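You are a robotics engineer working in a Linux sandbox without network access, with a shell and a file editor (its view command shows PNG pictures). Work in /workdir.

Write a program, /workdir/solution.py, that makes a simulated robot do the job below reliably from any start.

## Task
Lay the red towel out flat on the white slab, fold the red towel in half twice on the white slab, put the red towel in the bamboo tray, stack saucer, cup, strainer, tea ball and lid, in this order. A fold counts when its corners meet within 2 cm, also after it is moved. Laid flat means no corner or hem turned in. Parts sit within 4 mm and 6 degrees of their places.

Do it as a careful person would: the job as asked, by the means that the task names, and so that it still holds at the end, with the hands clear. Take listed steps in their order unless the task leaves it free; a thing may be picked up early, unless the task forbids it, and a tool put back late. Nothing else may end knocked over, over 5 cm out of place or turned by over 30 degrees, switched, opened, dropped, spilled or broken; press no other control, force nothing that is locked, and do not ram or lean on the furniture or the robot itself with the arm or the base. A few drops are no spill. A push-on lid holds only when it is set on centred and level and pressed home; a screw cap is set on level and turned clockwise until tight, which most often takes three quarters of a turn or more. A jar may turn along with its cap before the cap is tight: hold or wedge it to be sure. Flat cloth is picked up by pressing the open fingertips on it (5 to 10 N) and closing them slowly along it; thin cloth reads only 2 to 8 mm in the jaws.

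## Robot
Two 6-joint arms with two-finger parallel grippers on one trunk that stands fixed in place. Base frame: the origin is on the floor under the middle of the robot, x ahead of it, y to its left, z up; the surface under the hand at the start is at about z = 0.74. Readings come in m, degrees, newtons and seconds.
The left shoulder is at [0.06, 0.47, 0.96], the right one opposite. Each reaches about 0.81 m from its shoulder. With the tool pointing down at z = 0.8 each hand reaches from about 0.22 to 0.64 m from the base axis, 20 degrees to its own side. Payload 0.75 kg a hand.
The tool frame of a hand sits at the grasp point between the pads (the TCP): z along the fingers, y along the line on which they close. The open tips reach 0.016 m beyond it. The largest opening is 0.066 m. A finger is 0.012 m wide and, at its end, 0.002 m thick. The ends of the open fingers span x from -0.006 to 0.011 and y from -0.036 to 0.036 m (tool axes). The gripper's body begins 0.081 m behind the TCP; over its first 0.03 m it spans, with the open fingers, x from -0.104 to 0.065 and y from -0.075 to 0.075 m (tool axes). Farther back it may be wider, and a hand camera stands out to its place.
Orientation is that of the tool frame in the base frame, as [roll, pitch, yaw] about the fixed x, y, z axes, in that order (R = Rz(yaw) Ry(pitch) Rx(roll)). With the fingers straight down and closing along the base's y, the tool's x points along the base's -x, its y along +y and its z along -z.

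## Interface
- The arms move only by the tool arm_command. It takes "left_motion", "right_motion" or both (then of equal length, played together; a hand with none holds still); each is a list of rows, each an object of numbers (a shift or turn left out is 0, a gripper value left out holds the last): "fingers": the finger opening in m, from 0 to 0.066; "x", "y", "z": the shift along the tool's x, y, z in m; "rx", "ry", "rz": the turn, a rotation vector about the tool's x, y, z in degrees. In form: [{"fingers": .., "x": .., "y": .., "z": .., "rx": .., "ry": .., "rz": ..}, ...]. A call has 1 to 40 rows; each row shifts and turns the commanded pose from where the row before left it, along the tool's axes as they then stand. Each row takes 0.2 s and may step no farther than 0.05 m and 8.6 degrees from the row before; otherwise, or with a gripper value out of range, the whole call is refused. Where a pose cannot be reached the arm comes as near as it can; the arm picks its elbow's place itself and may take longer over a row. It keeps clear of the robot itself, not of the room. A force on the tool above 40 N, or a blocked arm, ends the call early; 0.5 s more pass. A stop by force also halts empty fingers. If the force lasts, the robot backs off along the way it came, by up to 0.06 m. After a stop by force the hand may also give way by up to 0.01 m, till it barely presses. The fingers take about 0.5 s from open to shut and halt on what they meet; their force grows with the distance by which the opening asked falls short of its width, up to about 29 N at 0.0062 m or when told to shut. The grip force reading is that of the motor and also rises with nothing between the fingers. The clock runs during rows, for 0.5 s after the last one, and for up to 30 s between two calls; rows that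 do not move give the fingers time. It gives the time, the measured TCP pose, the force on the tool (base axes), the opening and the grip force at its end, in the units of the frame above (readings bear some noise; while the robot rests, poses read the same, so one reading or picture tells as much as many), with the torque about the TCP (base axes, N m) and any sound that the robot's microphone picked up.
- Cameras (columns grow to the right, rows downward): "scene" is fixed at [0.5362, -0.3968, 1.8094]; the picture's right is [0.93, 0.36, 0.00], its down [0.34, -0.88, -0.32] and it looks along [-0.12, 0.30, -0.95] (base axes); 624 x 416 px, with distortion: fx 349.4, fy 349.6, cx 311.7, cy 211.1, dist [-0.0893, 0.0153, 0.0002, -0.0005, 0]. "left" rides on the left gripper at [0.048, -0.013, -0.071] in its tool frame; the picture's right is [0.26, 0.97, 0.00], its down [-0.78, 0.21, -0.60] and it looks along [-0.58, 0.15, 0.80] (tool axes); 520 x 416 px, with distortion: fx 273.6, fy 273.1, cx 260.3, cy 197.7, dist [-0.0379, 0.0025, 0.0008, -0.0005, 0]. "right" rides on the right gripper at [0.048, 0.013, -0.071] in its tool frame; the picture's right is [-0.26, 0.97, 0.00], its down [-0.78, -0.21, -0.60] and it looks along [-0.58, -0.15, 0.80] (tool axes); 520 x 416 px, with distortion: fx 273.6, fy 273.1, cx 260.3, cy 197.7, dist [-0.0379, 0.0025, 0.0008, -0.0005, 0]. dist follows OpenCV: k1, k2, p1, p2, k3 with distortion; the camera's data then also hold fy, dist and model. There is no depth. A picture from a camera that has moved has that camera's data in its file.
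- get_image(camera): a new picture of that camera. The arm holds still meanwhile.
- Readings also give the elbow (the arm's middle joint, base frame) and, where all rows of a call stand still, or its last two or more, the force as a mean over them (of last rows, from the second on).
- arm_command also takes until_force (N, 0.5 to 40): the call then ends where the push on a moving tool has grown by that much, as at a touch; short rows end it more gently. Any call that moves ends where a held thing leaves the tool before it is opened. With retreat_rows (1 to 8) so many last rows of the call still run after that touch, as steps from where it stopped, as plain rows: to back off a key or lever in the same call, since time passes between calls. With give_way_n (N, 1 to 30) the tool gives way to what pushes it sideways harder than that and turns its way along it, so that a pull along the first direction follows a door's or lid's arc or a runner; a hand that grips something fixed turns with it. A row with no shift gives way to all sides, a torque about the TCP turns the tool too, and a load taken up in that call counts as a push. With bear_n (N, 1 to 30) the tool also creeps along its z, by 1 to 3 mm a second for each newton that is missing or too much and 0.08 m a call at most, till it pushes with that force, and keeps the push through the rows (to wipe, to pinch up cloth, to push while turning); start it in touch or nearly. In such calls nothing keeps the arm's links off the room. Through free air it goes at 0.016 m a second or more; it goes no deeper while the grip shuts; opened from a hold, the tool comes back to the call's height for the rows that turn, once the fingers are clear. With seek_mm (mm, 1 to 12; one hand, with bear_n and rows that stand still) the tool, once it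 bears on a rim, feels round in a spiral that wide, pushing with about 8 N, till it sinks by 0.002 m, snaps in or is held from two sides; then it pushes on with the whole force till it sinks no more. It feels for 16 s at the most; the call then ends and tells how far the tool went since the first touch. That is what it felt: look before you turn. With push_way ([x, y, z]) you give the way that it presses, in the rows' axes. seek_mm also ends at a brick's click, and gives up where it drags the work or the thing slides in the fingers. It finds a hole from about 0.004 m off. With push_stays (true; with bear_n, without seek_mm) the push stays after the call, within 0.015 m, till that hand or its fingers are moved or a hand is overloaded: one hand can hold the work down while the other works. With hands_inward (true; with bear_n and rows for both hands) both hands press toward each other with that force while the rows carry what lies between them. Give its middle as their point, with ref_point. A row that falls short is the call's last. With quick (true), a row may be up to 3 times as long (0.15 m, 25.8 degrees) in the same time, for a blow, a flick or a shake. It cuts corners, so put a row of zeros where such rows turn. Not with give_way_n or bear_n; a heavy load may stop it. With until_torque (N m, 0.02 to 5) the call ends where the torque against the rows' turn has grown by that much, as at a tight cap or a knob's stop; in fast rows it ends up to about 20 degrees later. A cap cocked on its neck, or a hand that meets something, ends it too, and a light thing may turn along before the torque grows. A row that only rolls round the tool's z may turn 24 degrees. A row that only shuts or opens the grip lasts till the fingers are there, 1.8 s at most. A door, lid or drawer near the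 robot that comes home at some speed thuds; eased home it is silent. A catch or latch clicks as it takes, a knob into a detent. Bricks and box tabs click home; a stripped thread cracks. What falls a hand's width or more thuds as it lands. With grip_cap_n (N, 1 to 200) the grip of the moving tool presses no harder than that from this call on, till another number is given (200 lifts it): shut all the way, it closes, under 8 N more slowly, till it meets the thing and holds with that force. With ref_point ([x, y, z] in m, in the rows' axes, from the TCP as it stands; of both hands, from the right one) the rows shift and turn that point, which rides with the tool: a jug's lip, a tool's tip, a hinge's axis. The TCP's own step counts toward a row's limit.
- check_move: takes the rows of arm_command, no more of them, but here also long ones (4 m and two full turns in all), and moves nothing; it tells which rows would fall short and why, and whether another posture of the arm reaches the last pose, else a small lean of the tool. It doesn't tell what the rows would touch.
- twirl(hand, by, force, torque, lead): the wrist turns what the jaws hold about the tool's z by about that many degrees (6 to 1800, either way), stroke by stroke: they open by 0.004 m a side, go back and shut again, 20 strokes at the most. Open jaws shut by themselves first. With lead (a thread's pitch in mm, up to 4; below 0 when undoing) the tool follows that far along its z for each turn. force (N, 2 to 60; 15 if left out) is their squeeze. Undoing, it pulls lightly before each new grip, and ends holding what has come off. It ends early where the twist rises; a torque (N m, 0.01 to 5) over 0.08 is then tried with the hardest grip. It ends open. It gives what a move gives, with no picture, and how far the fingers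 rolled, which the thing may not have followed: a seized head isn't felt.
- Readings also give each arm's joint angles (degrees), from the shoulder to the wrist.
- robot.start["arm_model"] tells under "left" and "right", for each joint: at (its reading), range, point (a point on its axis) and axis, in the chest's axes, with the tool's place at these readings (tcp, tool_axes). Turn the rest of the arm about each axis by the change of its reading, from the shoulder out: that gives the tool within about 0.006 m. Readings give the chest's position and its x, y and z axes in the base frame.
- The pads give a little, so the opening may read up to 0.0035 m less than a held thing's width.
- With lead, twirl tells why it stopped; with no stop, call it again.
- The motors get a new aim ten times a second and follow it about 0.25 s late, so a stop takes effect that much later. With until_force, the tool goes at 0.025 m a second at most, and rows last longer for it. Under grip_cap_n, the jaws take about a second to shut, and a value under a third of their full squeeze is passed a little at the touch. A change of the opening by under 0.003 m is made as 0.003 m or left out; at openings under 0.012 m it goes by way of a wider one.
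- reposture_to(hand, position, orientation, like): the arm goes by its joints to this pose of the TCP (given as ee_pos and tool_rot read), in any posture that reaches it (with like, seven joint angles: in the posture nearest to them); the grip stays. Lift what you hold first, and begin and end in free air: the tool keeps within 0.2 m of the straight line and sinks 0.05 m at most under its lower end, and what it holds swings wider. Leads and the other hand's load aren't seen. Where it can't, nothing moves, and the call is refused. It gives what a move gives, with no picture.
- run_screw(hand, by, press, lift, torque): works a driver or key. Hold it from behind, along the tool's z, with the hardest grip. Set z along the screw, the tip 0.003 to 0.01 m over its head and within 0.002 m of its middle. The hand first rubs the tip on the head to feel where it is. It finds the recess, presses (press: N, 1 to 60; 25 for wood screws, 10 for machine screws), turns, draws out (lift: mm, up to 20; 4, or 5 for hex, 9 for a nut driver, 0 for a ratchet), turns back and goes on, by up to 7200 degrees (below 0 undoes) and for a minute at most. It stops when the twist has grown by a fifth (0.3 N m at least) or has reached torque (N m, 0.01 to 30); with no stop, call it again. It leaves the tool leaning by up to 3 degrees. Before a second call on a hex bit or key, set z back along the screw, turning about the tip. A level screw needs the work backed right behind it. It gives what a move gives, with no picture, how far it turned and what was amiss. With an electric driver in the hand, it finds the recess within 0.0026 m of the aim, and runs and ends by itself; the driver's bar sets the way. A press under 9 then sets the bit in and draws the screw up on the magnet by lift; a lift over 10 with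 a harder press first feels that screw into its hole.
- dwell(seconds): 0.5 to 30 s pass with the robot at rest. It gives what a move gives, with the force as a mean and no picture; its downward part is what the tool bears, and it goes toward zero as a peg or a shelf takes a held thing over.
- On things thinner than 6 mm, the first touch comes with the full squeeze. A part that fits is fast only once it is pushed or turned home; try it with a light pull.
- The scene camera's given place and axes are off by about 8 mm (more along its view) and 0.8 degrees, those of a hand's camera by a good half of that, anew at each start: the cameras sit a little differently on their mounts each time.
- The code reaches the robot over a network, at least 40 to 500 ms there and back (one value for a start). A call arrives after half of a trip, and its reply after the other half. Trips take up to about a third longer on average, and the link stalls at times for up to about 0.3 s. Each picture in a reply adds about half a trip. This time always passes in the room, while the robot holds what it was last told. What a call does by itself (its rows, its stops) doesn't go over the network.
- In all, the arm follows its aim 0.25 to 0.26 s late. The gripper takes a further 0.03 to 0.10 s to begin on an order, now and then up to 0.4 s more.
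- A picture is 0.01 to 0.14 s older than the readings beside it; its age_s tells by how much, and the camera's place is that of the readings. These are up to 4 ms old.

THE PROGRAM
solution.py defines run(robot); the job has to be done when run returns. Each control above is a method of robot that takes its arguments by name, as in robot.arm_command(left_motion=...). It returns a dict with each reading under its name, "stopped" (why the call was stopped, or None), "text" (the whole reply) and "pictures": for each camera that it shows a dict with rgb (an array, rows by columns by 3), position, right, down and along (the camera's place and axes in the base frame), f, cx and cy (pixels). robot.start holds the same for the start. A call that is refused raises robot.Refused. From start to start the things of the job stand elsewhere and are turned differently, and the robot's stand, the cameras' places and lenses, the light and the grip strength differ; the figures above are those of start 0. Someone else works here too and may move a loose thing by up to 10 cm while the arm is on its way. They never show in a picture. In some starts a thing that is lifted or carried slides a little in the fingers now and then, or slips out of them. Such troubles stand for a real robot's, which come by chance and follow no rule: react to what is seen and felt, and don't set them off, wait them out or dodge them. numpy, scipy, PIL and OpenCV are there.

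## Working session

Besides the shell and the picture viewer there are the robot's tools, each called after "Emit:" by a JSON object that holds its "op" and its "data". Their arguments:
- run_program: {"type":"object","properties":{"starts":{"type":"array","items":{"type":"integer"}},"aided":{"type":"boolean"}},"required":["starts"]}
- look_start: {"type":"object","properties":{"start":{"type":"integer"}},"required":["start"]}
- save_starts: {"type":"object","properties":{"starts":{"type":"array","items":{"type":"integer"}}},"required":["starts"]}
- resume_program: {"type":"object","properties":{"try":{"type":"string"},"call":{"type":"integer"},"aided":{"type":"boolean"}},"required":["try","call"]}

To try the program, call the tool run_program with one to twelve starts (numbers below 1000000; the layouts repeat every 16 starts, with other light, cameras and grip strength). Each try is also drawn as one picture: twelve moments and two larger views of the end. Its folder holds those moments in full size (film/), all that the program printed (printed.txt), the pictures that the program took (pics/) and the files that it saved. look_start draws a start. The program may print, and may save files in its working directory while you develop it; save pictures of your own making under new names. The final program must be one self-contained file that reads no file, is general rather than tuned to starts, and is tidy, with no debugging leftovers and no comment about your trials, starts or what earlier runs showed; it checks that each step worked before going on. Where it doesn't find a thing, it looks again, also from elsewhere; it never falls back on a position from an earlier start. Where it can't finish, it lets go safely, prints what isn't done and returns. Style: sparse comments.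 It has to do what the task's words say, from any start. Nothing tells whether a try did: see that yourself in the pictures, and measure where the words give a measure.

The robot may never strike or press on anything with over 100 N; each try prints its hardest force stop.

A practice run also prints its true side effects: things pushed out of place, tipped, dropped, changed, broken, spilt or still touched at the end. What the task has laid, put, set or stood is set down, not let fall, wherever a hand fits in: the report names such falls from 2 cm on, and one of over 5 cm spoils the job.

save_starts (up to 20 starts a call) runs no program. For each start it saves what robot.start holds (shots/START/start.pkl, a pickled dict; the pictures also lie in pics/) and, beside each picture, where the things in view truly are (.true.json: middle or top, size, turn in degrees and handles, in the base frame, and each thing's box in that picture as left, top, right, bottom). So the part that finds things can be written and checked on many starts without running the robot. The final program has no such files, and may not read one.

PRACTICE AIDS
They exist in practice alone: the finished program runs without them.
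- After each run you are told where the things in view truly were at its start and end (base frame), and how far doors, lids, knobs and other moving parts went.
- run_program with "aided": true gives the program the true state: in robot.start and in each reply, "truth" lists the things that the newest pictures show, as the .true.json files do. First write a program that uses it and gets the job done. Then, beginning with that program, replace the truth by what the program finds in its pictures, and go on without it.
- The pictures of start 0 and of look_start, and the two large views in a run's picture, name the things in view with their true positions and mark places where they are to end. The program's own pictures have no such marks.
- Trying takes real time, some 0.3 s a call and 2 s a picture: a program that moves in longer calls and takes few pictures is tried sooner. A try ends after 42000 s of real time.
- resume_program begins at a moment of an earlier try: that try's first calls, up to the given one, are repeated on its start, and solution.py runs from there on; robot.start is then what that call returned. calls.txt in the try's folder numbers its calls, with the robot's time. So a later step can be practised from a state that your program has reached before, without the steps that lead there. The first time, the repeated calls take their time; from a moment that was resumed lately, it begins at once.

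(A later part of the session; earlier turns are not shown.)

```bash
cd /workdir && cat src/fold.py src/tray.py src/calib.py src/cam.py
```

```text
# ---------------------------------------------------------------- folding

INSET = BITE * 0.707


def on_edge(rig, middle, yaw, height, apart, lean=18, turn=45):
    """Both hands at the corners of an edge that runs across the heading yaw. Where it is short, the left hand's motor faces out."""
    short = apart < 0.185
    spots = {h: at(middle + h.side * apart / 2 * direction(yaw + 90), rig.table + height) for h in rig.hands}
    return {h: (p, h.ease(p, tool(yaw - turn * h.side, lean * short, 180 * (short and h is rig.left)), 1.5)) for h, p in spots.items()}


def edge_between(rig, spots):
    a, b = spots[rig.left], spots[rig.right]
    return (a + b) / 2, heading(a - b) - 90, dist(a, b)


def outer_corner(rig, h, guess, yaw, tag='corner', eye=None):
    """Where the outermost lines of all layers meet at this hand's corner of an edge, and whether all of it is in view."""
    top = Top(rig.look(eye or h, tag), at(guess, rig.table + 0.002), 0.1, 0.0008)
    axes = np.array([direction(yaw), direction(yaw - 90 * h.side)])
    spots = np.argwhere(top.cloth)
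    local = (top.places(spots[:, ::-1]) - guess) @ axes.T
    corner = np.zeros(2)
    for _ in range(3):
        near = np.all(local < corner + 0.04, 1)
        if near.sum() < 100:
            return None, False
        corner = np.percentile(local[near], 0.3, axis=0)
    point = at(guess + corner @ axes, rig.table)
    seen = top.view.within(top.view.pixels(point), 4)
    print('   ', tag, h.name, (point * 1000).round()[:2], seen)
    return point, seen


def see_edge(rig, guess, tag='corner'):
    middle, yaw, width = edge_between(rig, guess)
    spots = {h: at(middle + 0.015 * direction(yaw) + h.side * max(width / 2, 0.088) * direction(yaw + 90), rig.table + 0.09) for h in rig.hands}
    rig.go({h: (p, h.ease(p, tool(yaw)), OPEN) for h, p in spots.items()}, rest=1)
    return {h: outer_corner(rig, h, guess[h], yaw, tag)[0] for h in rig.hands}


def take_edge(rig, guess, bite=BITE):
    """Grips the two corners of an edge through all layers. Gives its middle, heading and width."""
    corners = see_edge(rig, guess)
    if any(c is None for c in corners.values()):
        return None
    middle, yaw, width = edge_between(rig, corners)
    inset = 0.707 * bite
    poses = on_edge(rig, middle + inset * direction(yaw), yaw, 0.0, width - 2 * inset, 0)
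    audit(rig, [poses], 0.066)
    aside = {h: p + 0.09 * UP + 0.04 * h.side * direction(yaw + 90) for h, (p, R) in poses.items()}
    rig.go({h: [(p,), (p, h.ease(p, poses[h][1], 1))] for h, p in aside.items()}, turn=7)
    if not pinch(rig, poses):
        return None
    return middle, yaw, width


def fit_corner(top, guess, yaw, side, reach=0.1):
    """The right-angled corner near guess of an edge that runs across about yaw: its point, that heading, and how much of its legs is seen."""
    lines = [line[top.value(top.open, line) > 0.99] for line in top.outlines()]
    spots = np.concatenate(lines + [np.zeros((0, 3))]) - guess
    steps = np.arange(-0.06, 0.06, 0.001)
    best = (0.0, guess, yaw)
    for a in yaw + np.arange(-26, 27, 2):
        axes = np.array([direction(a), direction(a - 90 * side)])
        s, t = (spots @ axes.T).T
        ds, dt = s - steps[:, None], t - steps[:, None]
        near = [np.clip(1 - np.abs(d) / 0.003, 0, 1) for d in (ds, dt)]
        rear, flank = near[0] @ ((dt > 0) & (dt < reach)).T, ((ds > 0) & (ds < 0.045)).astype(float) @ near[1].T
        beyond = ((ds < -0.004) & (ds > -0.03)).astype(float) @ ((dt > -0.02) & (dt < 0.04)).T + ((ds > -0.004) & (ds < 0.03)).astype(float) @ ((dt < -0.004) & (dt > -0.02)).T
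        score = np.sqrt(rear * flank) - 0.5 * beyond
        i, j = np.unravel_index(score.argmax(), score.shape)
        if score[i, j] > best[0]:
            best = (score[i, j], at(guess + np.array([steps[i], steps[j]]) @ axes, guess[2]), a)
    return best[1], best[2], best[0]


def hoist(rig, edge, middle, yaw, height, turn=45):
    """Lifts the held edge till the cloth hangs free, takes it to middle and draws it taut. Gives the hands' distance."""
    start, first, width = edge
    apart = width - 2 * INSET + 0.01
    rig.go(on_edge(rig, start + 0.025 * direction(first), first, 0.06, apart), step=0.006, free=False)
    corners_now(rig, 'lifted')
    for h in rig.hands: rig.look(h, 'lifted')
    w0 = dist(rig.left.tip, rig.right.tip)
    apart = w0 + 0.008
    start = start + 0.05 * direction(first)
    path = [on_edge(rig, start, first, 0.5 * height, apart)]
    path += [on_edge(rig, start + s * (middle - start), first + s * (yaw - first), height, apart, turn=45 + s * (turn - 45)) for s in np.linspace(0, 1, 4)]
    rig.go(audit(rig, path), step=0.025, free=False)
    print('  taut', width - 2 * INSET, w0, dist(rig.left.tip, rig.right.tip), rig.left.gap, rig.right.gap)
    return apart


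def fold_over(rig, edge, tail, yaw, path):
    """Lays the hanging end down at tail, and the held edge on top of it. path: (way ahead of tail, height)."""
    way = direction(yaw)
    apart = hoist(rig, edge, tail + path[0][0] * way, yaw, path[0][1] + 0.03)
    corners_now(rig, 'hang')
    for k in range(0, len(path), 3):
        rig.go(audit(rig, [on_edge(rig, tail + s * way, yaw, h, apart) for s, h in path[k:k + 3]]), step=0.014, free=False)
        corners_now(rig, 'over')
    for ahead in (0.04, 0.02, 0.0, -0.02):
        rig.go(on_edge(rig, tail + ahead * way, yaw, 0.05, apart), step=0.015, rest=1, free=False)
        corners = {h: outer_corner(rig, h, tail + h.side * edge[2] / 2 * direction(yaw + 90), yaw, 'over', rig.right if apart < 0.185 else h) for h in rig.hands}
        if all(seen for _, seen in corners.values()):
            break
    else:
        raise Trouble('no tail')
    tail, yaw, width = edge_between(rig, {h: c[0] for h, c in corners.items()})
    way = direction(yaw)
    rig.go(audit(rig, [on_edge(rig, tail + s * way, yaw, h, w) for s, h, w in [(0.01, 0.03, apart), (0.004, 0.018, apart), (0.006, 0.011, apart - 0.006)]]), step=0.01, free=False)
    corners_now(rig, 'down'); state(rig, 'down')
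    rig.go({h: [(None, None, 0.012), (None, None, 0.024), (h.goal[0] + 0.06 * UP,)] for h in rig.hands}, step=0.015, free=False)
    return tail, yaw, width


def press(rig, spots):
    """Presses the shut fingertips on each hand's spots in turn."""
    path = []
    for poses in spots:
        path += [{h: (p + z * UP, R, 0.0) for h, (p, R) in poses.items()} for z in (0.035, 0.015, -0.003, -0.003, 0.035)]
    rig.go(together(*path), step=0.012, free=False)


def box_of(top):
    """Corners of the least rectangle round the cloth, counter-clockwise."""
    points = top.places(np.argwhere(top.cloth)[:, ::-1])[:, :2].astype(np.float32)
    box = np.array([at(p, top.origin[2]) for p in cv2.boxPoints(cv2.minAreaRect(points))])
    return box if np.cross(box[1] - box[0], box[2] - box[1])[2] > 0 else box[::-1]


def edge_facing(rig, box, yaw):
    """The two corners of the edge from which the cloth lies most nearly toward yaw."""
    k = min(range(4), key=lambda k: abs(wrap(heading(box[k - 1] - box[k]) - 90 - yaw)))
    return {rig.left: box[k - 1], rig.right: box[k]}


def ends(rig, middle, yaw, width):
    return {h: middle + h.side * width / 2 * direction(yaw + 90) for h in rig.hands}


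def lay_in(rig, edge, centre, yaw, length):
    """Lays the packet into the tray, drawing its held edge toward the robot."""
    way, drop = direction(yaw), length - INSET
    end = centre - (length / 2 - INSET) * way
    apart = hoist(rig, edge, end + drop * way, yaw, drop + 0.06)
    corners_now(rig, 'hang')
    path = [(1.0, 1.0), (0.8, 0.85), (0.45, 0.5), (0.12, 0.15), (0.0, 0.0)]
    rig.go(audit(rig, [on_edge(rig, end + s * drop * way, yaw, 0.014 + h * drop, apart - 0.008 * (h == 0)) for s, h in path]), step=0.015, free=False)
    spreadof(rig, 'down')
    rig.go({h: [(None, None, 0.012), (None, None, 0.024), (None, None, 0.036), (h.goal[0] + 0.06 * UP,)] for h in rig.hands}, step=0.015, free=False)


# ---------------------------------------------------------------- the tray

TRAY, WALL = (0.26, 0.2), 0.007


def find_box(top, mask, size):
    """Centre and heading of the rectangle of this size that mask fills best, and how well (1 at most)."""
    n = len(mask)
    inner = tuple(int(round(s / top.step)) | 1 for s in size[::-1])
    outer = tuple(s + 2 * int(0.012 / top.step) for s in inner)
    best = (-1.0, None, 0.0)
    for steps in (np.arange(-88.0, 90, 4), np.arange(-3, 3.1, 0.5)):
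        for yaw in best[2] + steps:
            M = cv2.getRotationMatrix2D((n / 2, n / 2), -yaw, 1)
            level = cv2.warpAffine(mask.astype(np.float32), M, (n, n))
            a, b = (cv2.boxFilter(level, -1, k, normalize=False, borderType=cv2.BORDER_CONSTANT) for k in (inner, outer))
            score = a / np.prod(inner) - 0.5 * (b - a) / (np.prod(outer) - np.prod(inner))
            if score.max() > best[0]:
                spot = np.argwhere(score > score.max() - 0.005).mean(0)
                best = (score.max(), top.places(cv2.invertAffineTransform(M) @ [spot[1], spot[0], 1]), yaw)
    return best[1], wrap(best[2], 180), best[0]


def tray_in(view, around):
    top = Top(view, around + 0.018 * UP, 0.4, 0.003)
    wood = top.seen & bamboo(cv2.GaussianBlur(top.rgb, (0, 0), 1))
    filled = ndimage.binary_fill_holes(top.shaped(wood | top.cloth, cv2.MORPH_CLOSE, 0.012))
    filled &= ndimage.distance_transform_edt(~top.shaped(wood, cv2.MORPH_OPEN, 0.009)) * top.step < 0.09
    centre, yaw, fit = find_box(top, np.where(top.seen, filled * (1 - 0.3 * top.cloth), 0.4), TRAY)
    print('   tray', centre, yaw, round(fit, 2))
    return (at(centre, around[2]), yaw) if fit > 0.55 else None


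def find_tray(rig):
    """Centre of the tray and heading of its long side."""
    h, beside = rig.right, rig.slab - [0, 0.38, 0]
    rough = tray_in(rig.look(), beside)
    spots = [rough[0] if rough else beside, beside + [0.1, -0.12, 0], beside + [0, 0.15, 0]]
    for _ in range(6):
        spot = spots.pop(0)
        rig.go({h: (*carry(h, spot + [-0.08, 0, 0.33], 0, 0), OPEN)}, rest=1)
        found = tray_in(rig.look(h, 'tray'), spot)
        if found and dist(found[0], spot) < 0.04:
            return found
        spots = [found[0]] + spots if found else spots + [spot]
    raise Trouble('the tray was not found')


def slide_tray(rig, goal, within):
    """Draws the tray by the middle of its right rim to goal (centre, heading). Gives where it took it from."""
    h, first = rig.right, None
    for _ in range(5):
        now = find_tray(rig)
        if dist(now[0], goal[0]) < within and abs(now[1] - goal[1]) < 6:
            return first or now
        (p, R), (p2, R2) = [(c - (TRAY[1] - WALL) / 2 * direction(yaw + 90) + 0.011 * UP, tool(yaw)) for c, yaw in (now, goal)]
        rig.go({h: [(p + 0.1 * UP, R, 0.036), (p + 0.03 * UP,)]})
        rig.settle([h], 0.003)
        rig.go({h: (p,)}, step=0.012, free=False)
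        rig.fingers([h], 0)
        if 0.003 < h.gap < 0.012:
            first = first or now
            rig.go({h: (p2 + 0.002 * UP, R2)}, step=0.02, turn=4, free=False)
        rig.fingers([h], 0.024)
        rig.go({h: (h.goal[0] + 0.1 * UP,)})
    raise Trouble('the tray could not be moved')


def robust_fit(misses, z, scale, rounds=2):
    """Gauss-Newton on misses(z) with outliers played down; z is in units of its prior spread."""
    for _ in range(rounds):
        r = misses(z)
        J = np.array([(misses(z + 1e-3 * e) - r) / 1e-3 for e in np.eye(len(z))]).T
        w = 1 / (scale ** 2 + r ** 2)
        z = z - np.linalg.solve(J.T @ (J * w[:, None]) + np.eye(len(z)), J.T @ (w * r) + z)
    return z


def some(indices, most):
    return indices[np.linspace(0, len(indices) - 1, min(len(indices), most)).astype(int)]


def finger_lines():
    """Outline of the open fingers' ends in tool axes, as the hand camera sees it."""
    lines = [((14.0, 14.7, -14.0), (7.9, 1.9, 16.0)), ((8.35, 0, 15.8), (-2.2, 0, 15.9)), ((-2.2, 0, 15.9), (-11.9, 2.7, -14.0))]
    return [[(np.array(p) / 1000 + [0, OPEN / 2, 0]) * [1, side, 1] for p in line[::side]] for side in (-1, 1) for line in lines]


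def calibrate(rig, scene, shots):
    """Fits joint offsets, camera mounts and the slab's place to the slab's edges and the fingers' outline."""
    found = find_slab(scene, rig.table)
    if found is None:
        raise Trouble('the white slab was not found')
    arm = np.r_[0.015, 0.008, 0.008, 0.035, 0.02, 0.05, [0.007] * 3, [0.006] * 3, 0.3, [0.003] * 3]
    prior = np.r_[0.03, 0.03, 0.03, 0.01, 0.0005, 0.0005, [0.01] * 3, [0.015] * 3, 0.3, arm, arm]
    own = {rig.left: slice(13, 29), rig.right: slice(29, 45)}
    mounts, outlines = {}, {}
    for h in rig.hands:
        view, q = next((v, q) for v, q in shots if v.hand is h)
        _, _, tcp, R = h.links(q)
        mounts[h] = (R.T @ (view.p - tcp), R.T @ view.R)
        backdrop = np.max([v.rgb.max(2) for v, _ in shots if v.hand is h], 0).astype(np.float32)
        points, normals = edge_points(cv2.GaussianBlur(backdrop, (0, 0), 1.0), 15)
        outlines[h] = (view, view.sights(points), -normals)
    sources = [(v, q, (v, v.sights(e[0]), e[1])) for v, q in [(scene, None)] + shots for e in [slab_edges(v)]]

    def mount(x, h):
        return mounts[h][0] + x[own[h]][6:9], turned(x[own[h]][9:12]) @ mounts[h][1]

    def corners(x):
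        return rectangle(found[0] + x[:2], found[1] + x[2], SLAB + x[4:6], rig.table + x[3])

    def cases(x):
        """Camera place and axes, the edge shift of its optics, the lines it sees and its edge points."""
        c = corners(x)
        sides = list(zip(c, np.roll(c, -1, 0)))
        for view, q, edges in sources:
            if q is None:
                yield view.p + x[6:9], turned(x[9:12]) @ view.R, x[12], sides, edges
            else:
                y, (p, R) = x[own[view.hand]], mount(x, view.hand)
                _, _, tcp, Rt = view.hand.links(q + y[:6])
                yield tcp + y[13:] + Rt @ p, Rt @ R, y[12], sides, edges
        for h in rig.hands:
            yield *mount(x, h), 0.0, FINGER, outlines[h]

    z = np.zeros(len(prior))
    for gate, scale in ((45, 10), (25, 5), (12, 2), (5, 1), (2.5, 0.6), (1.5, 0.5)):
        picks = []
        for k, (p, R, _, lines, (view, sights, normals)) in enumerate(cases(z * prior)):
            picks.append([])
            for j, (a, b) in enumerate(lines):
                miss, normal = off_line(p, R, sights, a, b)
                rays = sights @ R.T
                across = np.cross(rays, np.cross(b - a, a - p))
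                along = (across @ (p - a)) / (across @ (b - a) + 1e-12)
                fits = np.nonzero((np.abs(miss) * view.f < gate) & (normals @ normal > 0.95) & (along > 0.04) & (along < 0.96))[0]
                if len(fits) >= 8 and (k < len(sources) or gate < 20):
                    picks[-1].append((j, sights[some(fits, 20 if k < len(sources) else 8)]))

        def misses(z):
            return np.concatenate([off_line(p, R, sights, *lines[j])[0] * edges[0].f - shift
                                   for (p, R, shift, lines, edges), pick in zip(cases(z * prior), picks) for j, sights in pick])

        z = robust_fit(misses, z, scale)
    x, left = z * prior, misses(z)
    for h in rig.hands:
        seen = sum(len(pick) for (v, _, _), pick in zip(sources, picks) if v.hand is h)
        if seen < 10 or np.median(np.abs(left)) > 0.5:
            raise Trouble('the cameras could not be matched to the slab')
    for h in rig.hands:
        h.offset, h.shift, h.mount = x[own[h]][:6], x[own[h]][13:], mount(x, h)
    for h in (None, *rig.hands):
        views = [v for v, _, _ in sources if v.hand is h]
        whites = [sample(v.rgb.astype(np.float32), points + 5 * normals) for v in views for points, normals in [slab_edges(v)]]
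        rig.white[h] = np.median(np.concatenate(whites), 0)
    for h in rig.hands:
        dark = np.max([v.rgb.max(2) for v, _ in shots if v.hand is h], 0) < 0.5 * rig.white[h].max()
        parts = ndimage.label(dark)[0]
        h.fingers = ndimage.binary_dilation(ndimage.binary_fill_holes(np.isin(parts, parts[-1]) & dark), iterations=4)
    rig.scene = (scene.p + x[6:9], turned(x[9:12]) @ scene.R)
    scene.p, scene.R = rig.scene
    rig.slab, rig.slab_yaw = corners(x).mean(0), found[1] + x[2]
    rig.table = rig.slab[2]
    rig.report = (x, left, [len(p) for p in picks])


FINGER = finger_lines()
SURVEY = [(0.26, 0.22, 1.08, -20, 0), (0.52, 0.24, 1.02, -125, 0), (0.33, 0.17, 0.93, -45, 0),
          (0.36, 0.30, 1.03, -50, -18), (0.42, 0.15, 1.0, -80, 25), (0.27, 0.20, 1.0, 15, 0)]


def park(rig, hands=None):
    rig.go({h: ([0.27, 0.5 * h.side, 1.03], tool(0), OPEN) for h in hands or rig.hands})


def survey(rig):
    park(rig)
    scene, shots = rig.look(), []
    for x, y, z, yaw, tilt in SURVEY:
        rig.go({h: ([x, y * h.side, z], tool(yaw * h.side, tilt)) for h in rig.hands}, rest=1)
        shots += [(rig.look(h), h.q) for h in rig.hands]
    calibrate(rig, scene, shots)
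    return scene, shots


# ---------------------------------------------------------------- cameras

class View:
    """A picture with the place and axes that its camera really had."""

    def __init__(self, picture, hand=None):
        self.rgb, self.hand = picture['rgb'], hand
        self.K = np.array([[picture['f'], 0, picture['cx']], [0, picture.get('fy', picture['f']), picture['cy']], [0, 0, 1.0]])
        self.lens = np.array(picture.get('dist', np.zeros(5)), float)
        u, _, v = np.linalg.svd(np.array([picture['right'], picture['down'], picture['along']], float).T)
        self.p, self.R = np.array(picture['position'], float), u @ v
        self.f = self.K[0, 0]

    def pixels(self, points):
        c = (np.asarray(points, float) - self.p) @ self.R
        depth = np.where(c[..., 2] > 1e-3, c[..., 2], np.nan)
        x, y = c[..., 0] / depth, c[..., 1] / depth
        k1, k2, p1, p2, k3 = self.lens
        r = x * x + y * y
        r = np.where(r < 2.5, r, np.nan)
        s = 1 + r * (k1 + r * (k2 + r * k3))
        u, v = x * s + 2 * p1 * x * y + p2 * (r + 2 * x * x), y * s + p1 * (r + 2 * y * y) + 2 * p2 * x * y
        return np.nan_to_num(np.stack([u * self.K[0, 0] + self.K[0, 2], v * self.K[1, 1] + self.K[1, 2]], -1), nan=-1e4)

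    def sights(self, pixels):
        """Lines of sight in the camera's own axes."""
        pixels = np.asarray(pixels, float).reshape(-1, 1, 2)
        if not len(pixels):
            return np.zeros((0, 3))
        stop = (cv2.TERM_CRITERIA_COUNT, 20, 0)
        flat = cv2.undistortPointsIter(pixels, self.K, self.lens, None, None, stop).reshape(-1, 2)
        return np.c_[flat, np.ones(len(flat))]

    def on_plane(self, pixels, z):
        rays = self.sights(pixels) @ self.R.T
        return self.p + rays * ((z - self.p[2]) / np.minimum(rays[:, 2], -1e-3))[:, None]

    def within(self, pixels, margin=2):
        h, w = self.rgb.shape[:2]
        return np.all((pixels >= margin) & (pixels <= np.array([w, h]) - 1 - margin), -1)


def sample(image, pixels):
    pixels = np.asarray(pixels, float)
    if image.ndim == 3:
        return np.stack([sample(image[..., k], pixels) for k in range(image.shape[2])], -1)
    return ndimage.map_coordinates(image, [pixels[..., 1], pixels[..., 0]], order=1, mode='nearest')


def edge_points(image, least):
    """Sub-pixel edge points of a smooth one-channel image, with normals toward the brighter side."""
    gx, gy = cv2.Sobel(image, cv2.CV_32F, 1, 0) / 8, cv2.Sobel(image, cv2.CV_32F, 0, 1) / 8
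    size = np.hypot(gx, gy)
    ys, xs = np.nonzero(size[4:-4, 4:-4] > least)
    ys, xs = ys + 4, xs + 4
    points, mid = np.c_[xs, ys].astype(float), size[ys, xs]
    normals = np.c_[gx[ys, xs], gy[ys, xs]] / mid[:, None]
    back, front = sample(size, points - normals), sample(size, points + normals)
    crest = (mid >= back) & (mid > front)
    shift = 0.5 * (back - front) / np.minimum(back - 2 * mid + front, -1e-6)
    return (points + shift[:, None] * normals)[crest], normals[crest]


def bamboo(rgb):
    r, g, b = np.moveaxis(rgb, -1, 0)
    return (g - b > 1.02 * (r - g)) & (g - b > 0.15 * g) & (r > 0.98 * g) & (r > 0.3)


def slab_edges(view):
    """Points where white borders on wood, and the normals toward the white."""
    rgb = cv2.GaussianBlur(view.rgb.astype(np.float32), (0, 0), 1.0) + 1
    points, normals = edge_points(np.ascontiguousarray(rgb[..., 2]), 7)
    white, wood = sample(rgb, points + 3.5 * normals), sample(rgb, points - 3.5 * normals)
    r, g, b = (wood / white).T
    keep = (white[:, 2] > 100) & (white[:, 0] < 1.3 * white[:, 2]) & (wood[:, 0] > 55)
    keep &= (r > 1.3 * b) & (r < 2.6 * b) & (r > 1.15 * g) & (r < 1.7 * g) & (g > 1.1 * b)
    for way in (3.5, 6, 9, 13, 18):
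        keep &= ~bamboo(sample(rgb, points - way * normals) / white)
    return points[keep], normals[keep]


def rectangle(centre, yaw, size, z):
    """Corners, counter-clockwise from the near right one."""
    signs = np.array([[-1, -1], [1, -1], [1, 1], [-1, 1]]) * np.asarray(size) / 2
    return at(centre, z) + np.c_[signs, np.zeros(4)] @ about_z(yaw).T


def find_slab(view, z):
    """Rough centre and yaw of the slab: its edge points vote for them."""
    points, normals = slab_edges(view)
    spots = view.on_plane(points, z)[:, :2]
    along = view.on_plane(points + normals[:, ::-1] * [1, -1], z)[:, :2] - spots
    inward = view.on_plane(points + normals, z)[:, :2] - spots
    across = along[:, ::-1] * [1, -1] / np.linalg.norm(along, axis=1)[:, None]
    across *= np.sign(np.sum(across * inward, 1))[:, None]
    grid = np.stack(np.meshgrid(np.arange(0.2, 0.8, 0.008), np.arange(-0.4, 0.4, 0.008)), -1).reshape(-1, 2)
    best = (0, None, 0)
    for yaw in np.radians(np.arange(-20, 21, 2)):
        axes, votes = about_z(yaw)[:2, :2], np.zeros(len(grid))
        local, facing, centres = spots @ axes, across @ axes, grid @ axes
        for k in (0, 1):
            for sign in (-1, 1):
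                own = local[facing[:, k] * -sign > 0.95][::2]
                near = np.abs(own[:, k] - centres[:, k, None] - sign * SLAB[k] / 2) < 0.008
                near &= np.abs(own[:, 1 - k] - centres[:, 1 - k, None]) < SLAB[1 - k] / 2
                votes += np.sqrt(near.sum(1))
        if votes.max() > best[0]:
            best = (votes.max(), grid[votes.argmax()], yaw)
    return best[1:] if best[0] > 10 else None


def off_line(p, R, sights, a, b):
    """Angle by which each sight misses the line from a to b, and the line's normal in the picture."""
    normal = R.T @ np.cross(b - p, a - p)
    normal /= np.hypot(normal[0], normal[1])
    return sights @ normal, normal[:2]
```

```bash
cd /workdir && cat src/e24.py src/e27.py src/e28.py src/e29.py src/e33.py; cat tv.py pv.py mk.sh lib.py
```

```text
def slide(rig, centre, yaw, goal, turn):
    """Moves the flat towel under pressed fingertips."""
    def spots(c, a, height):
        return {h: (at(c + h.side * 0.14 * direction(a + 90) + (-0.06 if h is rig.left else -0.02) * direction(a), rig.table + height), tool(a - 45 * h.side), 0.03) for h in rig.hands}
    rig.go(audit(rig, [spots(centre, yaw, 0.08), spots(centre, yaw, 0.015)]))
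    rig.go(spots(centre, yaw, -0.004), step=0.006, free=False)
    rig.go(audit(rig, [spots(centre + s * (goal - centre), yaw + s * (turn - yaw), -0.004) for s in (0.33, 0.67, 1)]), step=0.01, free=False)
    state(rig, 'slid')
    rig.go(spots(goal, turn, 0.06), step=0.015)

def job(rig):
    L, R = rig.hands
    resume(rig, '019_start9'); z = rig.table
    slide_tray(rig, true_tray(rig), (np.array([0.43, -0.45, z]), 0.0)); park(rig)
    box = box_of(overview(rig)); m, yaw, w = edge_between(rig, edge_facing(rig, box, 0))
    slide(rig, box.mean(0), yaw, np.array([0.455, -0.075, z]), 20); park(rig)
    corners_now(rig, 'slid')
    edge = take_edge(rig, edge_facing(rig, box_of(overview(rig)), -70), 0.019)
    if not edge: return
    a = 45
    tail, yaw, width = fold_over(rig, edge, np.array([0.29, -0.02, z]) + SHORT / 2 * direction(a - 90), a, LONG)
    see_edge(rig, ends(rig, tail, yaw, width), 'fold1'); park(rig); corners_now(rig, 'fold1')

def job(rig):
    L, R = rig.hands
    resume(rig, '047_start9'); z = rig.table
    edge = take_edge(rig, edge_facing(rig, box_of(overview(rig)), -45), 0.025)
    if not edge: return
    start, first, width = edge
    apart = width - 2 * INSET + 0.01
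    def tell(tag, m0, yaw):
        c = corners_now(rig, tag, False); m = (L.tip + R.tip) / 2; way = direction(yaw)
        print('  %-8s hands s %.0f h %.0f  s,t,h' % (tag, (m - m0) @ way * 1000, (m[2] - z) * 1000), [((k - m0) @ np.array([way, direction(yaw + 90), UP]).T * 1000).round().astype(int).tolist() for k in c], 'pairs %.0f %.0f' % (np.linalg.norm(c[0] - c[1]) * 1000, np.linalg.norm(c[2] - c[3]) * 1000))
    start = at(start, z)
    for s, h in ((0.035, 0.06), (0.08, 0.15), (0.12, 0.23), (0.13, 0.31)):
        rig.go(on_edge(rig, start + s * direction(first), first, h, apart), step=0.012, free=False)
        if h == 0.06: apart = dist(L.tip, R.tip) + 0.008
        tell('lift', start, first)
    m0, yaw = np.array([0.29, 0.085, z]), -35
    rig.go(on_edge(rig, m0, yaw, 0.31, apart), step=0.015, rest=2, free=False); tell('hang', m0, yaw)
    for k, h in enumerate(np.arange(0.27, 0.195, -0.01)):
        rig.go(on_edge(rig, m0 + 0.015 * k * direction(yaw), yaw, h, apart), step=0.012, free=False)
        tell('land', m0, yaw); rig.look(R, 'land')

def job(rig):
    L, R = rig.hands
    resume(rig, '053_start9'); z = rig.table
    _, yaw, apart = edge_between(rig, {h: h.tip for h in rig.hands}); apart += 0.006
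    def tell(tag, m0, yaw):
        c = corners_now(rig, tag, False); m = (L.tip + R.tip) / 2; way = direction(yaw)
        print('  %-8s hands s %.0f h %.0f  s,t,h' % (tag, (m - m0) @ way * 1000, (m[2] - z) * 1000), [((k - m0) @ np.array([way, direction(yaw + 90), UP]).T * 1000).round().astype(int).tolist() for k in c[2:]], 'pairs %.0f %.0f' % (np.linalg.norm(c[0] - c[1]) * 1000, np.linalg.norm(c[2] - c[3]) * 1000))
    m0, yaw = np.array([0.29, 0.085, z]), -35
    for s, h in variant():
        rig.go(on_edge(rig, m0 + s * direction(yaw), yaw, h, apart), step=0.012, free=False)
        tell('land', m0, yaw)
    rig.look(R, 'land')

def job(rig):
    L, R = rig.hands
    resume(rig, '054_start9'); z = rig.table; V = variant()
    m, yaw, apart = edge_between(rig, {h: h.tip for h in rig.hands}); apart += 0.006
    m0, yaw = np.array([0.29, 0.085, z]), -35
    rig.go(audit(rig, [on_edge(rig, m0 + s * direction(yaw), yaw, h, apart, turn=t) for s, h, t in [(0.305, 0.09, 45), (0.27, 0.07, 60), (0.235, 0.05, V['turn'])]]), step=0.012, rest=1, free=False)
    guess = at(R.tip - 0.035 * direction(yaw), z)
    point, yaw, score = fit_corner(Top(rig.look(R, 'over'), guess + 0.002 * UP, 0.13, 0.0008), guess, yaw, -1)
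    print(point, yaw, score); corners_now(rig, 'over')
    def E(s, h, w=apart): return on_edge(rig, point + s * direction(yaw) + (apart / 2 + V['t']) * direction(yaw + 90), yaw, h, w, turn=V['turn'])
    rig.go(audit(rig, [E(0.03, 0.04), E(0.018, 0.025), E(V['s'], 0.014, apart - 0.002)]), step=0.01, free=False)
    spreadof(rig, 'down'); state(rig, 'down'); rig.look(R, 'down')
    rig.go({h: [(None, None, 0.012), (None, None, 0.024), (h.goal[0] + 0.06 * UP,)] for h in rig.hands}, step=0.015, free=False)
    rig.go({h: (h.goal[0] + 0.05 * UP + 0.06 * h.side * direction(yaw + 90),) for h in rig.hands})
    see_edge(rig, ends(rig, point + 0.097 * direction(yaw + 90), yaw, 0.195), 'fold2'); park(rig); spreadof(rig, 'fold2')

def job(rig):
    L, R = rig.hands
    resume(rig, '056_start9'); z = rig.table; V = variant()
    box = box_of(overview(rig)); e = edge_facing(rig, box, 135); m, yaw, w = edge_between(rig, e); yaw %= 360
    p = at(m, z + 0.1); rig.go({R: (p, R.ease(p, tool(yaw - 90)), OPEN)}, rest=1)
    top = Top(rig.look(R, 'spine'), at(m, z + 0.008), 0.13, 0.0008)
    line = np.concatenate([l[top.value(top.open, l) > 0.99] for l in top.outlines()]) - m
    s, t = line @ direction(yaw), line @ direction(yaw + 90)
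    s0 = np.median(s[(abs(t) < 0.04) & (abs(s) < 0.03)]); print(m, yaw, s0)
    m = at(m + s0 * direction(yaw), z); way = direction(yaw); spreadof(rig, 'begin')
    W, IN = V['in'] + 0.01, V['in']
    spot = lambda w, h: m + (IN - w / 2) * way + h * UP
    R0 = R.ease(spot(W, 0), tool(yaw - 90), 6)
    rolled = lambda w: turned(min(V['d'] / w, 0.35) * direction(yaw - 90)) @ R0
    rig.go({R: [(spot(W, 0.06), rolled(W), W), (spot(W, 0.025),)]}); rig.settle([R], 0.002)
    rig.go({R: (spot(W, 0.0),)}, step=0.006, free=False); spreadof(rig, 'down'); state(rig, 'down', R); rig.look(R, 'down')
    for _ in range(2):
        if rig.go({R: [(spot(w, 0.0), rolled(w), w) for w in np.linspace(min(W, R.gap), 0.014, 7)[1:]] + [(spot(0.008, 0.002), None, 0)] * 2}, free=False): break
    spreadof(rig, 'shut'); state(rig, 'shut', R); rig.look(R, 'shut')
    if not holds(R): return
    c, a = true_tray(rig)
    end = c - 0.055 * direction(a + 90)
    p0 = spot(0, 0)
    rig.go({R: (p0 - 0.015 * way + 0.035 * UP,)}, step=0.008, free=False); spreadof(rig, 'lift')
    P = [p0 - 0.015 * way, p0 - 0.06 * way, end + 0.28 * direction(a + 90), end + 0.15 * direction(a + 90)]
    path = []
    for u in np.linspace(0, 1, 7)[1:]:
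        q = at((1 - u) ** 3 * P[0] + 3 * u * (1 - u) ** 2 * P[1] + 3 * u * u * (1 - u) * P[2] + u ** 3 * P[3], z + 0.036)
        path.append((q, R.ease(q, tool(yaw - 90 + u * (a - yaw + 90)))))
    for k in (0, 3):
        rig.go({R: path[k:k + 3]}, step=0.015, free=False); spreadof(rig, 'drag')
    for s, h in ((0.08, 0.036), (0.03, 0.03), (0.0, 0.02), (0.0, 0.012)):
        rig.go({R: (end + s * direction(a + 90) + h * UP,)}, step=0.01, free=False); spreadof(rig, 'lay')
    rig.go({R: [(None, None, 0.014), (None, None, 0.03), (R.goal[0] + 0.06 * UP,)]}, step=0.015, free=False)
    hover(rig, {R: c - [0.05, 0, 0]}, 0.17); park(rig); spreadof(rig, 'end')
exec(open('lib.py').read())
# tv.py tags runs... : top views of the scene pictures
import glob,os
ims=[];lab=[]
MIN=float(os.environ.get('MIN',0));COLS=int(os.environ.get('C',8));ST=float(os.environ.get('ST',0.0025))
for r in sys.argv[2:]:
    D=load(r);S=D['state']
    for i,d in enumerate(D['pics']):
        if d['cam']=='scene' and d['tag'] in sys.argv[1].split(','):
            t=next((t for t in d['truth'] or [] if t['name']=='red towel'),{'lies_open':1})
            if t['lies_open']<MIN: continue
            top=Top(d['v'],S['slab']+[-0.02,-0.04,0.001],0.28,ST)
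            n=len(top.rgb);im=np.clip(top.rgb*215,0,255).astype(np.uint8)[::-1,::-1,::-1][int(n*.15):int(n*.88)]
            ims.append(im);lab.append('%s #%d %.2f'%(r[9:],i,t['lies_open']))
mont(ims,'v/m.png',COLS,1,labels=lab)
exec(open('lib.py').read())
# pv.py run:i,j,k ... : pictures by number (hand pictures turned upright)
import os
ims=[];lab=[]
for a in sys.argv[1:]:
    r,ks=a.split(':');D=load(r)
    for k in ks.split(','):
        for i in ([int(k)] if k.lstrip('-').isdigit() else [i for i,d in enumerate(D['pics']) if d['tag']==k]):
            d=D['pics'][i];im=d['pic']['rgb'][...,::-1]
            if d['cam']=='scene':
                t=next((t for t in d['truth'] or [] if t['name']=='red towel'),None);c=d['v'].pixels(D['mine'](t['centre']) if t else D['state']['slab'])
                x=int(np.clip(c[0]-100,0,424));y=int(np.clip(c[1]-80,0,256));im=cv2.resize(im[y:y+160,x:x+200],(520,416),interpolation=cv2.INTER_CUBIC)
            else: im=im[::-1,::-1]
            ims.append(im);lab.append('%s #%d %s %s'%(r[9:],i,d['tag'],d['cam'][0]))
n=len(ims);mont(ims,'v/m.png',int(os.environ.get('C',3 if n<7 else 4 if n<13 else 5)),float(os.environ.get('S',0.9 if n<7 else 0.7 if n<13 else 0.58)),labels=lab)
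#!/bin/bash
cd /workdir; f=""; for n in "$@"; do f="$f src/$n.py"; done; cat $f > solution.py; python3 -m py_compile solution.py && date
import pickle,json,time,sys
exec(''.join(open(f'src/{n}.py').read() for n in 'base cam calib cloth towel tray parts'.split()))
np.set_printoptions(precision=4, suppress=True, linewidth=200)
from mont import mont
def load(run):
    D=pickle.load(open(f'runs/{run}/log.pkl','rb')); S=D['state']
    for d in D['pics']:
        if d['pic']['rgb'].ndim<3: d['pic']['rgb']=cv2.imdecode(d['pic']['rgb'],1)
        if 'p' in d:
            v=View(d['pic']); v.p,v.R=d['p'],d['R']; v.white=S['white'][d['cam']]; v.clear=np.ones(v.rgb.shape[:2],np.uint8); v.hand=d['cam']!='scene'
            if d['cam']!='scene': v.clear[S['hands'][d['cam']][3]]=0
            d['v']=v
    s0=np.array(next(t for t in D['start0']['truth'] if t['name']=='white slab')['top'])
    D['mine']=lambda p:(np.array(p)-s0)@about_z(S['slab_yaw']).T+S['slab']
    D['T']={t['name']:t for d in D['pics'][::-1] for t in d['truth'] or []}
    return D
```

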